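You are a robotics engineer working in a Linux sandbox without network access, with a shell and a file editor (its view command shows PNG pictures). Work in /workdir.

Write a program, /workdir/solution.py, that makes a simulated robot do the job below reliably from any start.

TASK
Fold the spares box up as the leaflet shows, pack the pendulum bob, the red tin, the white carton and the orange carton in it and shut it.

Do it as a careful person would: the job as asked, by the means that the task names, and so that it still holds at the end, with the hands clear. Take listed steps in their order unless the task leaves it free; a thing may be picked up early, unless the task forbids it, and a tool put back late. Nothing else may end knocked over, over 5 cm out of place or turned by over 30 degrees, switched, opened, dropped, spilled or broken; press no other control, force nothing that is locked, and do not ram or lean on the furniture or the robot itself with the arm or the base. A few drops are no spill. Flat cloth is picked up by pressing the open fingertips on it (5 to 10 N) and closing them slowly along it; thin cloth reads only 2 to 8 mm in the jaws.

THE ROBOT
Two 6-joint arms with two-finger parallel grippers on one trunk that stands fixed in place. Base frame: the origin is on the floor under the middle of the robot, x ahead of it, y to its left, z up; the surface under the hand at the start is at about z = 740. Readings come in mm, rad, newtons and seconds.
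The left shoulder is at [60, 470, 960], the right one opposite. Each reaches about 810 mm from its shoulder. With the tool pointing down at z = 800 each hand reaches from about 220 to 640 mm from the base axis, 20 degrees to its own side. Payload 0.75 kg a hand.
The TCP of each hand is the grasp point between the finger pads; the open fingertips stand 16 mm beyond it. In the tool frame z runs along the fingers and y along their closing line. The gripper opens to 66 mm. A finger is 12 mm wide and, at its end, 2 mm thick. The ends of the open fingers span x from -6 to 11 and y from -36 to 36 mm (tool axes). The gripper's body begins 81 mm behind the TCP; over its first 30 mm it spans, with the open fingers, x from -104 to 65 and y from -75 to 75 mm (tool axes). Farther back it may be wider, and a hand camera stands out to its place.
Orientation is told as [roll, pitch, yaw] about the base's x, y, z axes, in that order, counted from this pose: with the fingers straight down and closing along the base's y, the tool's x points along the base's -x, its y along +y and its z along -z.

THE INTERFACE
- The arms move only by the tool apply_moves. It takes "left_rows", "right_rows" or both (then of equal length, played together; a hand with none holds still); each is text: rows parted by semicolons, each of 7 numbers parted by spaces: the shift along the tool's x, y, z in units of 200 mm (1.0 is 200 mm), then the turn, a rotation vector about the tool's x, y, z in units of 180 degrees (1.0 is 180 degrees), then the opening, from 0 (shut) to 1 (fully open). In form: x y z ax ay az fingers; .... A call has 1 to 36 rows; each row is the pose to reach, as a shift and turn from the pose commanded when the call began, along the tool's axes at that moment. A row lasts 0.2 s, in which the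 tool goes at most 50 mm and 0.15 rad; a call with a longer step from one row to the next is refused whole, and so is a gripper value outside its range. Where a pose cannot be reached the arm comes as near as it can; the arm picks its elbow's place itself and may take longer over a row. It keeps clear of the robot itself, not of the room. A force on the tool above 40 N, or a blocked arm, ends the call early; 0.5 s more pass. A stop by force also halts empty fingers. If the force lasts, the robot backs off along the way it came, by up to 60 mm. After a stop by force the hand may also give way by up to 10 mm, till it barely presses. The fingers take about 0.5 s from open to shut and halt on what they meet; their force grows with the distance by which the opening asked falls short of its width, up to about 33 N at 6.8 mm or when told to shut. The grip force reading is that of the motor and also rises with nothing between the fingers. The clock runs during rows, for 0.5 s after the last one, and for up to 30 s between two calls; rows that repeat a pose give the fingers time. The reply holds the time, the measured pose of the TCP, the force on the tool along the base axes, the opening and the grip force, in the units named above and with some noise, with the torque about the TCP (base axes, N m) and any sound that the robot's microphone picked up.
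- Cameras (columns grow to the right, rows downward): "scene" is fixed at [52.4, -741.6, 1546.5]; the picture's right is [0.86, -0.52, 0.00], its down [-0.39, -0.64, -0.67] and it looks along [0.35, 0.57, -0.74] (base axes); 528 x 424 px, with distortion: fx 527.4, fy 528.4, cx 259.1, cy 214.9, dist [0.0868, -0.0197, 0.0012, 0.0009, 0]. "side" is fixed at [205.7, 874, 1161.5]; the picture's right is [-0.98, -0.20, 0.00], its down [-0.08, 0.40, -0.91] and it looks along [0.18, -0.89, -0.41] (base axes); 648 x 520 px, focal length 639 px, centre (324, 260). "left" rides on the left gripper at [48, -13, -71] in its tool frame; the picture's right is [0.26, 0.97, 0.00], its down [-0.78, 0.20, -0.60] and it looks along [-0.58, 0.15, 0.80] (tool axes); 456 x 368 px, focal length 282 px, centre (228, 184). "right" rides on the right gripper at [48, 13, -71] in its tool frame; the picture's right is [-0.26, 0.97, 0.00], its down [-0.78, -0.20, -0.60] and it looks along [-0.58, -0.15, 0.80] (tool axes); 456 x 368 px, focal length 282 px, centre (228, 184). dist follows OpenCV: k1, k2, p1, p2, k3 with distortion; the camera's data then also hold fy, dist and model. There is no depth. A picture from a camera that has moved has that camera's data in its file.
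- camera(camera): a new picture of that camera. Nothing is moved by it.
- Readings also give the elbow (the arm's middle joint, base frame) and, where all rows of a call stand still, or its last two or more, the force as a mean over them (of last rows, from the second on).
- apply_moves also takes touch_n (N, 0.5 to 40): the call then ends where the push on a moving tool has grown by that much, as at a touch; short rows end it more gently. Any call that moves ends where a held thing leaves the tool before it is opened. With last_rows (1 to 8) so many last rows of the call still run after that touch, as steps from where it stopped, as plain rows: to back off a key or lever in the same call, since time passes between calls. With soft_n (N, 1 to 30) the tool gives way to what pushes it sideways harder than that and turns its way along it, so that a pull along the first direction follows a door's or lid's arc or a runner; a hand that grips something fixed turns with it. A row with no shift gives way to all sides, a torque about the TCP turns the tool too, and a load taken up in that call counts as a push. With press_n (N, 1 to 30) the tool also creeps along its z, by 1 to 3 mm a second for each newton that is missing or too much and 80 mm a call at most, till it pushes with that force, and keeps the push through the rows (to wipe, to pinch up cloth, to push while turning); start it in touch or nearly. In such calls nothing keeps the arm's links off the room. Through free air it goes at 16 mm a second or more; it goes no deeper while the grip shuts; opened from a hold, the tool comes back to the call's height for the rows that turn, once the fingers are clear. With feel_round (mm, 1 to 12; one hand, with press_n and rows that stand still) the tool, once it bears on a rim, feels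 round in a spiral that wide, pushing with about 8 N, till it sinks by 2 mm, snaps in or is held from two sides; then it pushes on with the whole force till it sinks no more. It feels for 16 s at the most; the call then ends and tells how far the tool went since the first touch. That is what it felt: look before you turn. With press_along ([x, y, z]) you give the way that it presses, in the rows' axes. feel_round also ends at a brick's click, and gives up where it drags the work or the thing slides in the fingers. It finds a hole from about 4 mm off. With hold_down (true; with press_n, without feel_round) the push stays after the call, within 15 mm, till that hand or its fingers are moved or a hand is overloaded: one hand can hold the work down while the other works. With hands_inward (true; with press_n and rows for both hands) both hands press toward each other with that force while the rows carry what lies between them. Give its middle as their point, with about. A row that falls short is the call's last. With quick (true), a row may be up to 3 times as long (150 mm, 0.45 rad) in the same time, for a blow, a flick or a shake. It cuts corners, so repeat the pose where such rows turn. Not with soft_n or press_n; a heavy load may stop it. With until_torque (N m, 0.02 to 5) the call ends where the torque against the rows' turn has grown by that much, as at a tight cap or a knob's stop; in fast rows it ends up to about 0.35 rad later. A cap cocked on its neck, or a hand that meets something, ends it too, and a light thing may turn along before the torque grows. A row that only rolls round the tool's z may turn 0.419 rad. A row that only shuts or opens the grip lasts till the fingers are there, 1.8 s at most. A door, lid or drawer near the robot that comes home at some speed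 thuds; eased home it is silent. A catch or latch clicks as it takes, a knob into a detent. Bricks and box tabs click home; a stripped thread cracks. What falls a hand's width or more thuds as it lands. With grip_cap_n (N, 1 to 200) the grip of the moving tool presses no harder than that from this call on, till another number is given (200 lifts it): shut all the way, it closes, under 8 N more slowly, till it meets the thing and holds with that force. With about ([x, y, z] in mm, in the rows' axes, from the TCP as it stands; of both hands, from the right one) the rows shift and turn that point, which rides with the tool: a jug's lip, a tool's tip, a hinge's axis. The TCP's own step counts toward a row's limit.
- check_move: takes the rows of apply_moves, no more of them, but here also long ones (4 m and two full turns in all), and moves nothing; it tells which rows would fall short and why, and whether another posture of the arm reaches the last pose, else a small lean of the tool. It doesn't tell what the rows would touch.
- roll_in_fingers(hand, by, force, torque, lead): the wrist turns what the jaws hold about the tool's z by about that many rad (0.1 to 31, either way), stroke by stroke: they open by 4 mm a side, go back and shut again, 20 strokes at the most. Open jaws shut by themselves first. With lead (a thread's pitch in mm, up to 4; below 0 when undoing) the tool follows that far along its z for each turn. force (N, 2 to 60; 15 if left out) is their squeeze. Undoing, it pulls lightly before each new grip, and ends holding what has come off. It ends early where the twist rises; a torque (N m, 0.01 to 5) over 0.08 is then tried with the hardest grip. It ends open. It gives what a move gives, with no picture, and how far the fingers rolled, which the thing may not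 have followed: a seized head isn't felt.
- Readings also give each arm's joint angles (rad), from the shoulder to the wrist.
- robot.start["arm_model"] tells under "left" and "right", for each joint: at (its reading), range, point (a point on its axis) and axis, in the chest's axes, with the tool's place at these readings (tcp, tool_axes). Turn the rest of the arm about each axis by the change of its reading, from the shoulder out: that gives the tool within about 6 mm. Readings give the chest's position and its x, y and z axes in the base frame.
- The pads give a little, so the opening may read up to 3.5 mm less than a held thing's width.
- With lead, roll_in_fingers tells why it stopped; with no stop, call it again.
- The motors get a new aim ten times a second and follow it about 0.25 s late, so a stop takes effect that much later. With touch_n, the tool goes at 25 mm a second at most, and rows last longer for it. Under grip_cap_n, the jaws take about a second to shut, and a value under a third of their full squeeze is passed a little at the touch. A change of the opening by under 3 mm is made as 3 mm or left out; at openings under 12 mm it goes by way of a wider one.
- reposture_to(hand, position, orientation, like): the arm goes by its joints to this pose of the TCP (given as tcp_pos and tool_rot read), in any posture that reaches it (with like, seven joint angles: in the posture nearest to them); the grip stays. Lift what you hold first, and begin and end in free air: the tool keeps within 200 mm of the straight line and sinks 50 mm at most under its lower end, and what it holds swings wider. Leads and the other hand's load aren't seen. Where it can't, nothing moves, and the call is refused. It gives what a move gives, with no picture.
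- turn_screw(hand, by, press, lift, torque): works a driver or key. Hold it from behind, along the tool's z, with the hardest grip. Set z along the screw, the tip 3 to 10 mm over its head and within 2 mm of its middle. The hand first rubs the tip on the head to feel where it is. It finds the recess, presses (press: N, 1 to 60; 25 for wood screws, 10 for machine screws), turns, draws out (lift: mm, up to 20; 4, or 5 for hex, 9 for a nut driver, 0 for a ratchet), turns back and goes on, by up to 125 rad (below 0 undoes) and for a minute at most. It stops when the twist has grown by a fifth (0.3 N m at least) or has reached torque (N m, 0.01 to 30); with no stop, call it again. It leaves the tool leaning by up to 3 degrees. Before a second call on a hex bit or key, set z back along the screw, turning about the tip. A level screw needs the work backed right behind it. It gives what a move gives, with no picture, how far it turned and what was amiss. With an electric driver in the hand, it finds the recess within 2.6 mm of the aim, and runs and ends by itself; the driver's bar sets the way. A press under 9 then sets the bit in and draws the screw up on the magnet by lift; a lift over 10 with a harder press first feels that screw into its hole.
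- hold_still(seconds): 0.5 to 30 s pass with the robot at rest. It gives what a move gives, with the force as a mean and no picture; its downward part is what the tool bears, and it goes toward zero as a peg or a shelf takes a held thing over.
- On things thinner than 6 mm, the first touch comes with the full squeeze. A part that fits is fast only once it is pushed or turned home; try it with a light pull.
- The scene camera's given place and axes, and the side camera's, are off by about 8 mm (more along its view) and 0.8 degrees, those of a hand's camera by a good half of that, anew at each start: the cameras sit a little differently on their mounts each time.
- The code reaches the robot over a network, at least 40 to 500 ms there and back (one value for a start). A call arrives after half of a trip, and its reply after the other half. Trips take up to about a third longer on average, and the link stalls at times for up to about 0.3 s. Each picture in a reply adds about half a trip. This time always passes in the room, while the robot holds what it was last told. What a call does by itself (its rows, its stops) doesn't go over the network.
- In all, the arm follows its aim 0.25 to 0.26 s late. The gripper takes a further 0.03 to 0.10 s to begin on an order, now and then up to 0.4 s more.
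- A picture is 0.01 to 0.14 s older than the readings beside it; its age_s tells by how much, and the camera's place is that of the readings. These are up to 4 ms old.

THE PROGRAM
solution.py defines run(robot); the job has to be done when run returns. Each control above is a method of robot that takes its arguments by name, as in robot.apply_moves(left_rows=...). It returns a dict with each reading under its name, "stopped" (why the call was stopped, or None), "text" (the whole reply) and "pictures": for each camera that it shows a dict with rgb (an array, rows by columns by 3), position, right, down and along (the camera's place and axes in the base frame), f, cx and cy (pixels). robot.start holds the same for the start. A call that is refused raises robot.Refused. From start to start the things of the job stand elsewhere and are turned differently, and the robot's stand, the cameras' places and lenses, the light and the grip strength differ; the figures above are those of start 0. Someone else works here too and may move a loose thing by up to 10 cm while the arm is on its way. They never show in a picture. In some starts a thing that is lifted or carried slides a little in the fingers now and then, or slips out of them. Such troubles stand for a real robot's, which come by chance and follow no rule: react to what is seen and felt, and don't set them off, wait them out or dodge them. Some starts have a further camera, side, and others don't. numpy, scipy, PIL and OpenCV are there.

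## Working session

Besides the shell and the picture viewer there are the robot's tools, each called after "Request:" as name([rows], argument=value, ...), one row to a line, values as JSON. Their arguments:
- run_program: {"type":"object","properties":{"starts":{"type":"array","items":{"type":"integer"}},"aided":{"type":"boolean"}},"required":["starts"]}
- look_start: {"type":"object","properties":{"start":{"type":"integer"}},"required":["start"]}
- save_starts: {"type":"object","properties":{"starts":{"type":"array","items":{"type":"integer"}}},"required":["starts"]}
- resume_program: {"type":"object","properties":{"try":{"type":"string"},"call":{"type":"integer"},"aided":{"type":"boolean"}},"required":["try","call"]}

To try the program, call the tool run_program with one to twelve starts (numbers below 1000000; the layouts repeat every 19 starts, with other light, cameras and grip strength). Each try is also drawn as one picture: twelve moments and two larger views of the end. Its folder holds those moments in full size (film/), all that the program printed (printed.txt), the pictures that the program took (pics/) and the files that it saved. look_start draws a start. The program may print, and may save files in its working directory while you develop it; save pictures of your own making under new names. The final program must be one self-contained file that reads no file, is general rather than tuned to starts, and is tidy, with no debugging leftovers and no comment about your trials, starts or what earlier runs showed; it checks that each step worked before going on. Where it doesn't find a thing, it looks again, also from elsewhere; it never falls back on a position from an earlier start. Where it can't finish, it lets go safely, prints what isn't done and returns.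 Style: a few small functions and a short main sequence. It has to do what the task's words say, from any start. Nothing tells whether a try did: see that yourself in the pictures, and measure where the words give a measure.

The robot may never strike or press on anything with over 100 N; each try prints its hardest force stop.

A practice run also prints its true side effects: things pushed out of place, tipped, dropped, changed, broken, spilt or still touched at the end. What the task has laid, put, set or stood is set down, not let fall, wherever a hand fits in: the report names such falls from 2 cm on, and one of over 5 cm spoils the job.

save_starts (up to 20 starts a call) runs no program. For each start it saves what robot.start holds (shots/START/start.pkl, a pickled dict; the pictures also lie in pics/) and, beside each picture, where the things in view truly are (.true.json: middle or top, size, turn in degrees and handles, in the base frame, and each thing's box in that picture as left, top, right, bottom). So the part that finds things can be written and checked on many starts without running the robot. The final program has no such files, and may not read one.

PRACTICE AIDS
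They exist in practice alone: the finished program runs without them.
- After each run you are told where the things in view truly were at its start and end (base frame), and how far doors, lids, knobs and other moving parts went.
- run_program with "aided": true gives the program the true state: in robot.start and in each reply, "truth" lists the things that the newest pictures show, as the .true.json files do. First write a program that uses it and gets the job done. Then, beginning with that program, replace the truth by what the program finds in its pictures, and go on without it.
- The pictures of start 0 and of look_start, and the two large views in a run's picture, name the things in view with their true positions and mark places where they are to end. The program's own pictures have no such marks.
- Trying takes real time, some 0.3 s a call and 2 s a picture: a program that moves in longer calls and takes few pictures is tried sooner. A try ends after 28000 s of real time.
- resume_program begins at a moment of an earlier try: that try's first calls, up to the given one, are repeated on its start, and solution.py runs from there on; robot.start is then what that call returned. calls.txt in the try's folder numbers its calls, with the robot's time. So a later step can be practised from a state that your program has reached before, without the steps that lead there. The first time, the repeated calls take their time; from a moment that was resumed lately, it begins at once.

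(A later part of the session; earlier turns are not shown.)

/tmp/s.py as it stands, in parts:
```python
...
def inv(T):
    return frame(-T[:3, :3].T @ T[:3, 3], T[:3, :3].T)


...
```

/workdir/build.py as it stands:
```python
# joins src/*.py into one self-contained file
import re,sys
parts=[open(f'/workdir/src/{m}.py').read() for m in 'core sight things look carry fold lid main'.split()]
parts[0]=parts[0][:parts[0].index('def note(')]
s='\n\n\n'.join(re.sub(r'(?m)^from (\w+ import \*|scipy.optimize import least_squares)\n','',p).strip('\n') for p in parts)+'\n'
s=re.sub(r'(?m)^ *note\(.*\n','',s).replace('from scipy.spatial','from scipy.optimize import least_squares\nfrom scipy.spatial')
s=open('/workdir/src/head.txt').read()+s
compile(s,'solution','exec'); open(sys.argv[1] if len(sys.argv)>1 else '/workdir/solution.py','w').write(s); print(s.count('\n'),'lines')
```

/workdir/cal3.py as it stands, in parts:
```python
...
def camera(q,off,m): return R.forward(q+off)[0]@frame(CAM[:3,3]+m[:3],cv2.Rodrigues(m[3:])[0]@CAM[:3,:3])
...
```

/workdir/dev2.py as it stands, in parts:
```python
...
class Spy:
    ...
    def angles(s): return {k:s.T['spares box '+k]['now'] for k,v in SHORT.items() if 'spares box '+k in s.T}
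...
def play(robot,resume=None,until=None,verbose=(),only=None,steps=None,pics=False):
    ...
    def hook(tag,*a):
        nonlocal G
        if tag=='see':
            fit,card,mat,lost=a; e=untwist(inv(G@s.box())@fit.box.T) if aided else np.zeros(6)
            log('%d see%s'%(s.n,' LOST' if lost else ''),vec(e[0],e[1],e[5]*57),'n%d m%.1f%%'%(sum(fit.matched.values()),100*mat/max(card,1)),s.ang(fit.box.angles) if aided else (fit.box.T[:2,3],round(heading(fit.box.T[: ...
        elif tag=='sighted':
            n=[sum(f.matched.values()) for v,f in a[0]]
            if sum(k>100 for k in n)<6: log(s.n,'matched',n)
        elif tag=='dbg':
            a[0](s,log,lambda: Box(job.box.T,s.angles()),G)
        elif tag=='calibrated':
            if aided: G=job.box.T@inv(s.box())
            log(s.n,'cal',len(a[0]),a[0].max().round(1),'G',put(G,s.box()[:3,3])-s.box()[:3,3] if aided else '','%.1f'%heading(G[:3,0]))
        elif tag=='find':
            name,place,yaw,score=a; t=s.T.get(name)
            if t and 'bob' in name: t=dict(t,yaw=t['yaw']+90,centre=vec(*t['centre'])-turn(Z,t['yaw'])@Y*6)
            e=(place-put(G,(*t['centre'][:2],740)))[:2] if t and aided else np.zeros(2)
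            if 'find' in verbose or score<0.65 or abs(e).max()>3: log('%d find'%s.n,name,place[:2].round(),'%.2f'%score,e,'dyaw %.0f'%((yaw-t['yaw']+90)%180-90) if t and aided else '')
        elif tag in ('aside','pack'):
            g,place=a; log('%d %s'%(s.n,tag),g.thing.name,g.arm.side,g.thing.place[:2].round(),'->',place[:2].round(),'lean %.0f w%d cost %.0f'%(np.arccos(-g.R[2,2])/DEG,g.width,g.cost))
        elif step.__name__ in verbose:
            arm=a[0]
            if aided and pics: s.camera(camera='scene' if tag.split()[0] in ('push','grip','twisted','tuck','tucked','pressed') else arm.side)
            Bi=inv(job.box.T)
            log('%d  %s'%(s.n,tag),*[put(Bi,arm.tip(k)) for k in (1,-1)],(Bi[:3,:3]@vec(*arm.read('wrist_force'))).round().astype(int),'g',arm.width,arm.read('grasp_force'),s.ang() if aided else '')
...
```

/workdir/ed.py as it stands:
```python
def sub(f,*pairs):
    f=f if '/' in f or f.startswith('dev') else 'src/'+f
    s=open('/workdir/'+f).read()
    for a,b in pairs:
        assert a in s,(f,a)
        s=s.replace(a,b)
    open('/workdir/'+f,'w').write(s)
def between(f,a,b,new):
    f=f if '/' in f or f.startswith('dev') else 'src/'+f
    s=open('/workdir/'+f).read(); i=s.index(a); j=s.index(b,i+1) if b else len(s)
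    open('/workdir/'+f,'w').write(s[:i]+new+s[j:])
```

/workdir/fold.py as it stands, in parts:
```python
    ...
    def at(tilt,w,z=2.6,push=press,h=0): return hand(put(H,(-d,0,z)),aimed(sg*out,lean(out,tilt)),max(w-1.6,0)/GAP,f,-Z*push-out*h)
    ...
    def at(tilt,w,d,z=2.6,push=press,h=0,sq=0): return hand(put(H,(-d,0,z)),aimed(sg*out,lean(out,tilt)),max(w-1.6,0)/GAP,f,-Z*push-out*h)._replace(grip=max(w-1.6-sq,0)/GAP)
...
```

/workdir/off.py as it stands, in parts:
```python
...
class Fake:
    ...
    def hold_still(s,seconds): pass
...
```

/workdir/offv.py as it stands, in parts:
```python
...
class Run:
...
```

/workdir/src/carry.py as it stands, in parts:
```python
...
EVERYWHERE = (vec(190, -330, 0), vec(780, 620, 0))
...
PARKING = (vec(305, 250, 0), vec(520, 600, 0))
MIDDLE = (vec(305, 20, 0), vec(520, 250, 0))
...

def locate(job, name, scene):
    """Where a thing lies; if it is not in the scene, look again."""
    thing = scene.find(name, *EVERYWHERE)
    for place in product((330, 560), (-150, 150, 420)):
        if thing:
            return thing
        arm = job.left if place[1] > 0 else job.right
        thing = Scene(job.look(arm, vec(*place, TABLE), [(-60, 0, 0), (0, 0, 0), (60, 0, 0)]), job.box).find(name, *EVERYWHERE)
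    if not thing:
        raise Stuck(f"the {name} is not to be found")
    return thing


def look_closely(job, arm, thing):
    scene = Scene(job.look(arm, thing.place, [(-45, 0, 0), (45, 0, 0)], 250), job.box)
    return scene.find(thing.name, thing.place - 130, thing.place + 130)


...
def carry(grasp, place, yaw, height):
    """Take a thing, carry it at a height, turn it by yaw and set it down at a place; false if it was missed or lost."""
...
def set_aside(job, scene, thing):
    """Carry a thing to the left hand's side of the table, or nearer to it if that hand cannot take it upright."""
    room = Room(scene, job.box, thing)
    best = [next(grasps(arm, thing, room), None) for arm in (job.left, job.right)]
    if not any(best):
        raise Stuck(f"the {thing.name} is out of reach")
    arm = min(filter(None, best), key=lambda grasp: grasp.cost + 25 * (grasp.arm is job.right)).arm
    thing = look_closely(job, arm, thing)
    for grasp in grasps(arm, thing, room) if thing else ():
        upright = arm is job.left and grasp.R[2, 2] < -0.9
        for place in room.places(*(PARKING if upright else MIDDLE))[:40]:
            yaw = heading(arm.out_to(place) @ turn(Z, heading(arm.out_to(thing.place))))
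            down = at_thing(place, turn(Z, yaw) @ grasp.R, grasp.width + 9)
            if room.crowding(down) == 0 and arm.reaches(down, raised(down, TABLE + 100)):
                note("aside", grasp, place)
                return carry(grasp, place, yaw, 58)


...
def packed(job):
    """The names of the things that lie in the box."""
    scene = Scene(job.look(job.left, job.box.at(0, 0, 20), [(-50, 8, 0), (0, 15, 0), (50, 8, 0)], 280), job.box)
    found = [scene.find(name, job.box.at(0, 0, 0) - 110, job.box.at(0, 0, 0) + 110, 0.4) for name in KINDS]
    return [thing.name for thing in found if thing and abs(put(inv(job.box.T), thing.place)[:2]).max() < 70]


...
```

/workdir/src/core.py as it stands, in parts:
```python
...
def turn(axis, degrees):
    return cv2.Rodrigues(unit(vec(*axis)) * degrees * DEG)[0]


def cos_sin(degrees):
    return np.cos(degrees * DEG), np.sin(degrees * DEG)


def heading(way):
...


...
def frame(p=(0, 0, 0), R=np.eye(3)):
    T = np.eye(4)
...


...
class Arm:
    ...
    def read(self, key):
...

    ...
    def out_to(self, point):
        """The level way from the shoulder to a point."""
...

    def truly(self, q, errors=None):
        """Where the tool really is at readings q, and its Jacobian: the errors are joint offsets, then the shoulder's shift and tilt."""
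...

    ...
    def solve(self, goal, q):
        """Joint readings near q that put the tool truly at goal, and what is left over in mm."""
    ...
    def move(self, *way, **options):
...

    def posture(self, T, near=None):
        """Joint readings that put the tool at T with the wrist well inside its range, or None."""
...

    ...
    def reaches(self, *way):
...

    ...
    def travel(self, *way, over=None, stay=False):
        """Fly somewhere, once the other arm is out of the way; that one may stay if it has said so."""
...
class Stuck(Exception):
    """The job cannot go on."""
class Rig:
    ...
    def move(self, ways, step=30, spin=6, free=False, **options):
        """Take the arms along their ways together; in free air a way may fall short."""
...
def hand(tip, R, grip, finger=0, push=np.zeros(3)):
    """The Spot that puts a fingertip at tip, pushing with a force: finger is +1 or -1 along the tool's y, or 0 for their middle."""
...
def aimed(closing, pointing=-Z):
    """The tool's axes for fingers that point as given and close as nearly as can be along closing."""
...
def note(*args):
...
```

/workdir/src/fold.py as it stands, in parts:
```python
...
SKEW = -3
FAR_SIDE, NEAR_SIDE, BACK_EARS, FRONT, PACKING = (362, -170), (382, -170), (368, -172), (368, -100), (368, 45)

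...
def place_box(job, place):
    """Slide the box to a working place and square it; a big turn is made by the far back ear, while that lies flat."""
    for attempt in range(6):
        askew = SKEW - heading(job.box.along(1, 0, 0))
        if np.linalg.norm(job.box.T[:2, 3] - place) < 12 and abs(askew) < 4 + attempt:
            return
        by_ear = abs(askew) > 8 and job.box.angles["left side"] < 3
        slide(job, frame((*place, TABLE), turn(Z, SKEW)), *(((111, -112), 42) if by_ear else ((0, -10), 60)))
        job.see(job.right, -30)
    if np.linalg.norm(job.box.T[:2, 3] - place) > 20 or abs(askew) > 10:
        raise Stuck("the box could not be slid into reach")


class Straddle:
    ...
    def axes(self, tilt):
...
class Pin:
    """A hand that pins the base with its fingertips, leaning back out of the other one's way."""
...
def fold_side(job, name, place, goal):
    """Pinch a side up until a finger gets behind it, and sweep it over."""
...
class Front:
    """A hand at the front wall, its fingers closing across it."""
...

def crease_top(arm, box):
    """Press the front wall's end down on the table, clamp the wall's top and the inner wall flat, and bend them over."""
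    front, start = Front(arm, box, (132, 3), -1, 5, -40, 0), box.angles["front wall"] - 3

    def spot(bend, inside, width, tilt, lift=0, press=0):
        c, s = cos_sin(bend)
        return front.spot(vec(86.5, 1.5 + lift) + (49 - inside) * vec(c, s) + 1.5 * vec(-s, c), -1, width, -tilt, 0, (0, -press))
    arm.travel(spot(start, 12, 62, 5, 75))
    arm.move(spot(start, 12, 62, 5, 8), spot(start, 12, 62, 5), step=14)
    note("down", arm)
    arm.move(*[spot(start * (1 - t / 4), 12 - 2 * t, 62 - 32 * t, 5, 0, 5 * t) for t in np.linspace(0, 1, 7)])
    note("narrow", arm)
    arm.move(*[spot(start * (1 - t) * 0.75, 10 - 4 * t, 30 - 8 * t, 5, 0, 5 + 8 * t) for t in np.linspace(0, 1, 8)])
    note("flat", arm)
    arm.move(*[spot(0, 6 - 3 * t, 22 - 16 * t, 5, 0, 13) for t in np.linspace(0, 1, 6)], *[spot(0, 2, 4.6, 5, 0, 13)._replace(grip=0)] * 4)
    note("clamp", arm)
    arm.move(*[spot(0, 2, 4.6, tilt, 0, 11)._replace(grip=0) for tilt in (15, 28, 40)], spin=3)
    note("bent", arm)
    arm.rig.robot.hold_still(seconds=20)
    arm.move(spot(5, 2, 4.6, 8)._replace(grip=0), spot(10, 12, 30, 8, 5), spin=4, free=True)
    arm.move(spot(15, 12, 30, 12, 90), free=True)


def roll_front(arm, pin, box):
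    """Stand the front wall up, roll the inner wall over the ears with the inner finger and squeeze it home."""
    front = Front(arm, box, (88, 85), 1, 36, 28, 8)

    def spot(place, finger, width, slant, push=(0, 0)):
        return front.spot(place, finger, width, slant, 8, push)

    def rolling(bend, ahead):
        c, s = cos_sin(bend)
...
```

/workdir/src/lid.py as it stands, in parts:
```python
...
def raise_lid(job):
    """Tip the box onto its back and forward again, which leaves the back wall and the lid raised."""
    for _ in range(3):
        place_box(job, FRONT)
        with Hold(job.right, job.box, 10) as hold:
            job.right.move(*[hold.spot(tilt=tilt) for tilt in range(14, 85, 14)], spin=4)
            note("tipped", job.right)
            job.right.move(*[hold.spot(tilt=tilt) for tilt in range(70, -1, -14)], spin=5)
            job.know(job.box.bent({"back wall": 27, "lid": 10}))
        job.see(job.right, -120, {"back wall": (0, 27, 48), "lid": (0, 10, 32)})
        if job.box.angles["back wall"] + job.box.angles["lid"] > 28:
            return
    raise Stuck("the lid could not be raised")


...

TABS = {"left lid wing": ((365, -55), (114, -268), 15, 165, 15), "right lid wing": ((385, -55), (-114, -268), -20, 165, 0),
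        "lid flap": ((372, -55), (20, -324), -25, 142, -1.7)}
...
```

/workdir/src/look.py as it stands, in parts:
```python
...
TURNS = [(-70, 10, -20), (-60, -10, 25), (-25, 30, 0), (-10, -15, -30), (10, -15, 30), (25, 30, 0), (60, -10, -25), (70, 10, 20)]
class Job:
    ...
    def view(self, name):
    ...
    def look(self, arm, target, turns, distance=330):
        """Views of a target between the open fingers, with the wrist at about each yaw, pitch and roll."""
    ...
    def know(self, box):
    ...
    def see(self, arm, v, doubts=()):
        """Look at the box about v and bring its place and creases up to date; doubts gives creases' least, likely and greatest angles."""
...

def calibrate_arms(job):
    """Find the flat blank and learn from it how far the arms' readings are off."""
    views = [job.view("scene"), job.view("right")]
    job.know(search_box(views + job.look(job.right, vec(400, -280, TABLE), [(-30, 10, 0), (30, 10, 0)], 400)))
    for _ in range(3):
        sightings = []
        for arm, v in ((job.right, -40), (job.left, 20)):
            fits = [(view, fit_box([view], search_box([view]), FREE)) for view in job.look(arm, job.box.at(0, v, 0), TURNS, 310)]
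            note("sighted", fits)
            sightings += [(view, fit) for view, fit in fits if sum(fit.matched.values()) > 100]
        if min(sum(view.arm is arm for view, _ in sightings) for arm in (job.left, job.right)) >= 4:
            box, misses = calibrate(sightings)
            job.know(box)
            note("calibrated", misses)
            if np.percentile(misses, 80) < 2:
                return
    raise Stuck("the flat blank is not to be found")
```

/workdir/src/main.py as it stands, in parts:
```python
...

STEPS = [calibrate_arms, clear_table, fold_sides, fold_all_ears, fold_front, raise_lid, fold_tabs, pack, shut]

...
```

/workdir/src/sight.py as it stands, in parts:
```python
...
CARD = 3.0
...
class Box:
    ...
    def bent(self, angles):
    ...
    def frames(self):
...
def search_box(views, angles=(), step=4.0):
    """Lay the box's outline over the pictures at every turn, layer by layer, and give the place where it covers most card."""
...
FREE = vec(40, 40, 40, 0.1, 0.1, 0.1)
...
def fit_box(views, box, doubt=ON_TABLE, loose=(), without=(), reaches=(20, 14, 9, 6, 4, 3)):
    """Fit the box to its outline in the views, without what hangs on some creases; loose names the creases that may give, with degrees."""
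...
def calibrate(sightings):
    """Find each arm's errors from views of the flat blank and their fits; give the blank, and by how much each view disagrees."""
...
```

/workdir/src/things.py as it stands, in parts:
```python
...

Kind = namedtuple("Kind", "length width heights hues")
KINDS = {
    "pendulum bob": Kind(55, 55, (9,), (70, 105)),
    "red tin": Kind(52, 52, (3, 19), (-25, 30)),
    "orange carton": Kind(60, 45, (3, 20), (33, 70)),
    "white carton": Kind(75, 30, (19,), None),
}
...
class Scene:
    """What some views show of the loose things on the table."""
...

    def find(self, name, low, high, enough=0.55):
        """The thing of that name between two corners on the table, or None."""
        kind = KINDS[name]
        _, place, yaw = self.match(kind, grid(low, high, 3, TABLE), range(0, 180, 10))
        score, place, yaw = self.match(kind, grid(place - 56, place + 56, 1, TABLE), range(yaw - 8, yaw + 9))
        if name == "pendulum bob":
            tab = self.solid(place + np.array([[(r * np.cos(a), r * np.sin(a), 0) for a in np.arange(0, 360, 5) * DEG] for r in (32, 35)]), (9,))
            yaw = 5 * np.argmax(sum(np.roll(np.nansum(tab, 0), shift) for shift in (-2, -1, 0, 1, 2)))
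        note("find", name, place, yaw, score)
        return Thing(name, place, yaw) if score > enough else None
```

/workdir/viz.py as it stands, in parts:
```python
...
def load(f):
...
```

View /workdir/v/a.png

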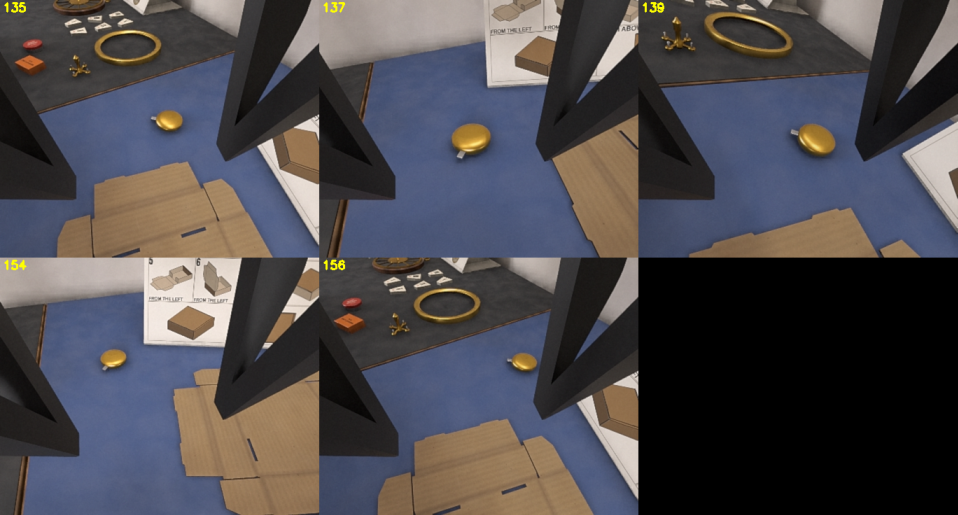

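```bash
cd /workdir && cat > t11.py <<'E'
from offv import *
import glob
errs=[]
for f in sorted(glob.glob('runs/09[16]_*/state_*.pkl')):
    S=pickle.load(open(f,'rb'))
    if S['step']==1: errs.append((S['left']['errors'],S['right']['errors']))
pickle.dump(errs,open('errs.pkl','wb'))
R=Run('096_start23'); job=R.job; L,Rr=job.left,job.right
print('crease by left: least tilt range over',len(errs),'calibrations')
for y in (-100,-70,-40,-10):
  for aside in (0,8):
    out=[]
    for e in errs:
        L.errors=e[0]; box=Box(frame((368,y,TABLE),turn(Z,-3))); fr=Front(L,box,(132,3),-1,5,10,aside)
        ok=[t for t in range(-45,50,5) if L.reaches(fr.spot((133,3),-1,5,10,aside),fr.spot((133,3),-1,5,-t,aside))]
        out.append((min(ok),max(ok)))
    print(y,aside,np.max(out,0)[0],np.min(out,0)[1],np.max(out,0)[1])
def tab(arm,box,name,point,slant,flip,goal,rise):
    def spot(bend, width, back=0, lift=0):
        up = rise * max(bend, 0) / goal
        T = box.bent({name: bend, "back wall": box.angles["back wall"] + up, "lid": box.angles["lid"] + 0.7 * up}).frames()[name]
        pointing = T[:3, :3] @ turn(Z, slant) @ Y
        return hand(put(T, (*point, CARD / 2)) - back * pointing + Z * lift, aimed(flip * T[:3, 2], pointing), width / GAP)
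    way=[spot(0,40,40,40),spot(0,40,40)]+[spot(b,0) for b in np.linspace(0,goal,8)]
    q=None;m5=9
    for k,s in enumerate(way):
        q=arm.posture(s.T,q)
        if q is None: return 'x%d'%k
        m5=min(m5,q[4])
    return '%.2f'%m5
for name,(place,point,aslant,goal,rise) in TABS.items():
  for B,LID in ((14,12),(16,16),(20,12),(27,12)):
    o=[]
    for sl in aslant*vec(2,1.5,1,0.5,0,-0.5):
        res=[]
        for e in errs:
            Rr.errors=e[1]; box=Box(frame((*place,TABLE)),{'back wall':B,'lid':LID})
            res.append(min(tab(Rr,box,name,point,sl,f,goal,rise) for f in (1,-1)))
        o.append('%+.0f:%d %s'%(sl,sum(r[0]!='x' for r in res),max(res)))
    print(name,B,LID,' | '.join(o))
E
python3 t11.py
```

```text
crease by left: least tilt range over 12 calibrations
-100 0 -45 15 15
-100 8 -45 20 20
-70 0 -45 25 25
-70 8 -45 25 30
-40 0 -45 30 30
-40 8 -45 35 35
-10 0 -45 40 40
-10 8 -45 40 45
left lid wing 14 12 +30:0 x9 | +22:0 x0 | +15:0 x0 | +8:0 x0 | +0:0 x0 | -8:0 x0
left lid wing 16 16 +30:0 x9 | +22:11 x0 | +15:2 x0 | +8:0 x0 | +0:0 x0 | -8:0 x0
left lid wing 20 12 +30:0 x9 | +22:11 x0 | +15:2 x0 | +8:0 x0 | +0:0 x0 | -8:0 x0
left lid wing 27 12 +30:11 x0 | +22:12 0.52 | +15:12 0.66 | +8:12 0.82 | +0:12 0.98 | -8:12 1.01
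right lid wing 14 12 -40:0 x0 | -30:0 x0 | -20:0 x0 | -10:12 1.01 | -0:12 1.18 | +10:12 1.20
right lid wing 16 16 -40:0 x0 | -30:0 x0 | -20:12 0.68 | -10:12 0.90 | -0:12 1.09 | +10:12 1.09
right lid wing 20 12 -40:0 x0 | -30:0 x0 | -20:12 0.68 | -10:12 0.90 | -0:12 1.09 | +10:12 1.08
right lid wing 27 12 -40:0 x0 | -30:0 x0 | -20:12 0.53 | -10:12 0.77 | -0:12 0.98 | +10:12 0.94
lid flap 14 12 -50:0 x0 | -38:0 x0 | -25:9 x0 | -12:12 0.64 | -0:12 0.91 | +12:12 1.18
lid flap 16 16 -50:0 x0 | -38:0 x0 | -25:4 x0 | -12:12 0.66 | -0:12 0.94 | +12:8 x0
lid flap 20 12 -50:0 x0 | -38:0 x0 | -25:8 x0 | -12:12 0.67 | -0:12 0.95 | +12:5 x0
lid flap 27 12 -50:0 x0 | -38:0 x0 | -25:12 0.48 | -12:12 0.76 | -0:10 x0 | +12:0 x0
```

```bash
cd /workdir && cat > t12.py <<'E'
from offv import *
errs=pickle.load(open('errs.pkl','rb'))
R=Run('096_start23'); job=R.job; arm=job.right; arm.errors=errs[3][1]
name='left lid wing'; place,point,aslant,goal,rise=TABS[name]
for B,LID in ((14,12),(16,16),(27,12)):
  box=Box(frame((*place,TABLE)),{'back wall':B,'lid':LID})
  for slant,flip in product((15,0),(1,-1)):
    def spot(bend, width, back=0, lift=0):
        up = rise * max(bend, 0) / goal
        T = box.bent({name: bend, "back wall": box.angles["back wall"] + up, "lid": box.angles["lid"] + 0.7 * up}).frames()[name]
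        pointing = T[:3, :3] @ turn(Z, slant) @ Y
        return hand(put(T, (*point, CARD / 2)) - back * pointing + Z * lift, aimed(flip * T[:3, 2], pointing), width / GAP)
    T=spot(0,40,40,40).T
    q = vec(heading(arm.out_to(T[:3, 3])) * DEG * arm.axes[0, 2], 0.5, 1.4, 0, 1.2, 0)
    tilt = arm.truly(q)[0][:3, :3].T @ T[:3, :3]
    q[5] = np.arctan2(tilt[1, 0] - tilt[0, 1], tilt[0, 0] + tilt[1, 1]) * np.sign(arm.axes[5] @ arm.home[:3, 2])
    q,m=arm.solve(T,q); q0=q
    for b in np.linspace(0,goal,12): q,m2=arm.solve(spot(b,0).T,q)
    print(B,LID,slant,flip,q0.round(2).tolist(),round(m,1),'end',q.round(2).tolist(),round(m2,1),round(put(spot(0,0).T,HULL)[:,2].min()-TABLE))
E
python3 t12.py
```

```text
14 12 15 1 [-0.13, 0.76, 1.45, 1.0, 1.58, -0.62] 0.0 end [0.29, 0.12, 2.21, 0.99, 0.54, -3.01] 39.7 39
14 12 15 -1 [-0.13, 0.74, 1.47, 1.0, 1.57, -3.01] 114.5 end [0.28, 0.13, 2.19, 0.98, 0.55, -0.14] 0.0 38
14 12 0 1 [-0.17, 0.59, 1.77, 1.15, 1.32, -0.79] 0.0 end [0.2, 0.25, 2.02, 0.89, 0.89, -3.01] 34.3 39
14 12 0 -1 [-0.17, 0.58, 1.8, 1.16, 1.32, -3.01] 139.4 end [0.2, 0.26, 2.0, 0.88, 0.89, -0.1] 0.0 39
16 16 15 1 [-0.09, 0.68, 1.45, 0.94, 1.54, -0.52] 0.0 end [0.38, 0.1, 2.15, 0.7, 0.52, -2.95] 0.0 54
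16 16 15 -1 [-0.09, 0.67, 1.48, 0.94, 1.53, -3.01] 98.8 end [0.37, 0.11, 2.13, 0.7, 0.53, 0.18] 0.0 54
16 16 0 1 [-0.12, 0.5, 1.78, 1.08, 1.26, -0.68] 0.0 end [0.29, 0.22, 1.97, 0.73, 0.87, -3.01] 3.3 55
16 16 0 -1 [-0.12, 0.49, 1.8, 1.08, 1.26, -3.01] 122.2 end [0.28, 0.24, 1.95, 0.73, 0.88, 0.1] 0.0 55
27 12 15 1 [-0.03, 0.6, 1.43, 0.86, 1.51, -0.37] 0.0 end [0.5, 0.1, 2.04, 0.35, 0.58, -2.56] 0.0 78
27 12 15 -1 [-0.03, 0.58, 1.46, 0.86, 1.51, -3.01] 76.3 end [0.49, 0.12, 2.01, 0.34, 0.61, -3.01] 404.5 78
27 12 0 1 [-0.05, 0.4, 1.76, 0.98, 1.21, -0.51] 0.0 end [0.4, 0.22, 1.87, 0.53, 0.9, -2.77] 0.0 79
27 12 0 -1 [-0.05, 0.39, 1.78, 0.98, 1.2, -3.01] 96.2 end [0.37, 0.22, 1.88, 0.59, 0.88, -3.01] 443.9 79
```

```bash
cd /workdir && cat > e1.py <<'E'
from ed import *
sub('src/things.py',
('Kind = namedtuple("Kind", "length width heights hues")','Kind = namedtuple("Kind", "length width heights hues enough")'),
('Kind(55, 55, (9,), (70, 105))','Kind(55, 55, (5, 12), (70, 105), 0.5)'),
('Kind(52, 52, (3, 19), (-25, 30))','Kind(52, 52, (3, 19), (-25, 30), 0.4)'),
('Kind(60, 45, (3, 20), (33, 70))','Kind(60, 45, (3, 20), (33, 70), 0.58)'),
('Kind(75, 30, (19,), None)','Kind(75, 30, (3, 19), None, 0.55)'),
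('def find(self, name, low, high, enough=0.55):','def find(self, name, low, high, leeway=0):'),
('if score > enough else None','if score > kind.enough - leeway else None'))
between('src/carry.py','def locate(','def look_closely(','''def locate(job, name, scene):
    """Where a thing lies; if it is not in the scene, add views from elsewhere."""
    for place in product((330, 560), (150, -150, 420)):
        thing = scene.find(name, *EVERYWHERE)
        if thing:
            return thing
        arm = job.left if place[1] > 0 else job.right
        scene = Scene(scene.views + job.look(arm, vec(*place, TABLE), [(-60, 0, 0), (0, 0, 0), (60, 0, 0)]), job.box)
    thing = scene.find(name, *EVERYWHERE, 0.08)
    if not thing:
        raise Stuck(f"the {name} is not to be found")
    return thing


''')
sub('src/carry.py',('thing.place + 130)','thing.place + 130, 0.05)'),('+ 110, 0.4)','+ 110, 0.15)'),('(PARKING if upright else MIDDLE))[:40]','(PARKING if upright else MIDDLE))'))
between('src/look.py','def calibrate_arms(','@@END','') if 0 else None
s=open('src/look.py').read()
s=s[:s.index('def calibrate_arms(')]+'''def calibrate_arms(job):
    """Learn from the flat blank how far the arms' readings are off."""
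    for _ in range(3):
        sightings = []
        for arm, v in ((job.right, -40), (job.left, 20)):
            fits = [(view, fit_box([view], search_box([view]), FREE)) for view in job.look(arm, job.box.at(0, v, 0), TURNS, 310)]
            note("sighted", fits)
            sightings += [(view, fit) for view, fit in fits if sum(fit.matched.values()) > 60]
        while min(sum(view.arm is arm for view, _ in sightings) for arm in (job.left, job.right)) >= 5:
            box, misses = calibrate(sightings)
            if misses.max() < 2:
                job.know(box)
                note("calibrated", misses)
                return
            del sightings[misses.argmax()]
    raise Stuck("the flat blank is not to be found")


def find_blank(job):
    views = [job.view("scene"), job.view("right")]
    job.know(search_box(views + job.look(job.right, vec(400, -280, TABLE), [(-30, 10, 0), (30, 10, 0)], 400)))
    calibrate_arms(job)
'''
open('src/look.py','w').write(s)
sub('src/main.py',('''    job.see(job.right, -30)
    fold_side(job, "left side"''','''    job.see(job.right, -30)
    place_box(job, FAR_SIDE)
    calibrate_arms(job)
    fold_side(job, "left side"'''),('STEPS = [calibrate_arms,','STEPS = [find_blank,'))
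between('src/fold.py','def crease_top(','def roll_front(','''def crease_top(arm, box):
    """Take the inner wall and the wall's narrow top between the jaws, down on the table, clamp them flat and bend them over together."""
    front, start = Front(arm, box, (133, 3), -1, 5, 0, 0), box.angles["front wall"] - 2

    def sleeve(bend, width, back=0, press=0):
        return front.spot(vec(86.5, 1.5) + 49 * vec(*cos_sin(bend)) + back * vec(*cos_sin(60)), 0, width, 30, 0, (0, -press))

    def tilted(tilt, press=0):
        return front.spot((133.5, CARD), -1, 4.6, -tilt, 0, (0, -press))._replace(grip=0)
    arm.travel(sleeve(start, 54, 70))
    arm.move(sleeve(start, 54), sleeve(start, 30), sleeve(start, 9, -1), step=14)
    note("narrow", arm)
    arm.move(*[sleeve(start * (1 - t), 9, -1, 9 * t * t) for t in np.linspace(0, 1, 10)])
    note("flat", arm)
    arm.move(*[tilted(-30, 9)] * 5)
    note("clamp", arm)
    arm.move(*[tilted(tilt, 11) for tilt in (-15, 0, 12, 24, 33)], spin=3)
    note("bent", arm)
    arm.rig.robot.hold_still(seconds=20)
    arm.move(tilted(0), front.spot((123, 15), -1, 30, 0, 0), spin=4, free=True)
    arm.move(front.spot((121, 105), -1, 30, 0, 0), free=True)


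''')
sub('src/fold.py',('FAR_SIDE, NEAR_SIDE, BACK_EARS, FRONT, PACKING = (362, -170), (382, -170), (368, -172), (368, -100), (368, 45)','FAR_SIDE, NEAR_SIDE, BACK_EARS, FRONT, ROLLING, PACKING = (362, -170), (382, -170), (368, -172), (368, -100), (368, -22), (368, 45)'),
('''            place_box(job, FRONT)
            job.see(right, 90)
            crease_top(right, job.box)
            job.see(right, 90,''','''            place_box(job, ROLLING)
            job.see(left, 90)
            crease_top(left, job.box)
            job.see(left, 90,'''),
('''            place_box(job, FRONT)
            with Pin(right, job.box, -35, 30) as pin:
                job.see(left, 90)
                for name''','''            place_box(job, ROLLING)
            with Pin(right, job.box, -35, 30) as pin:
                job.see(left, 90)
                for name'''))
sub('src/lid.py',('15, 165, 15)','15, 165, 23)'))
E
python3 e1.py && python3 t11.py | grep 'left lid' && cat > t13.py <<'E'
from offv import *
import glob,time
for d in ['096_start20','096_start26','096_start25','096_start21','096_start27','096_start28']:
    R=Run(d); vs=[v for v in R.between(0,40) if v.n>6]; vs=[v for v in vs if v.arm][-16:]
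    for a in (R.job.left,R.job.right): a.errors=np.zeros(17)
    S=[(v,fit_box([v],search_box([v]),FREE)) for v in vs]; S=[(v,f) for v,f in S if sum(f.matched.values())>60]
    t=time.time()
    while 1:
        box,m=calibrate(S)
        if m.max()<2: break
        del S[m.argmax()]
    b=vs[-1].d['T']['spares box']
    print(d,len(vs),[sum(v.arm.side==k for v,f in S) for k in ('left','right')],m.max().round(1),box.T[:2,3]-b['centre'][:2],round(heading(box.T[:3,0])-(b['yaw']+360)%360+180,1),round(time.time()-t,1))
E
python3 t13.py
```

```text
left lid wing 14 12 +30:11 x9 | +22:12 0.51 | +15:12 0.66 | +8:12 0.82 | +0:12 0.97 | -8:12 1.08
left lid wing 16 16 +30:12 0.56 | +22:12 0.63 | +15:12 0.75 | +8:12 0.88 | +0:12 0.99 | -8:12 1.03
left lid wing 20 12 +30:12 0.57 | +22:12 0.64 | +15:12 0.76 | +8:12 0.89 | +0:12 0.99 | -8:12 1.04
left lid wing 27 12 +30:12 0.76 | +22:12 0.81 | +15:12 0.90 | +8:12 1.01 | +0:12 1.03 | -8:12 0.98
096_start20 16 [8, 4] 1.2 [ 0.3 -1.3] -0.2 9.5
096_start26 16 [6, 8] 1.8 [-0.6  0.9] -0.5 7.3
096_start25 16 [8, 7] 2.0 [1.6 1.7] 0.5 2.0
096_start21 16 [8, 6] 0.7 [-3.8 -2.5] 0.2 8.6
096_start27 16 [7, 8] 0.8 [5.7 1. ] -0.2 5.3
096_start28 16 [5, 7] 1.1 [-2.6  0.5] 0.6 11.5
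```

```bash
cd /workdir && sed -i 's/for arm in (job.left, job.right)) >= 5:/for arm in (job.left, job.right)) >= 4:/' src/look.py && python3 - <<'E'
from ed import *
sub('dev2.py',("if aided: G=job.box.T@inv(s.box())","if aided: s.camera(camera='scene'); G=job.box.T@inv(s.box())"))
E
python3 build.py /tmp/s.py
```

```text
1501 lines
```

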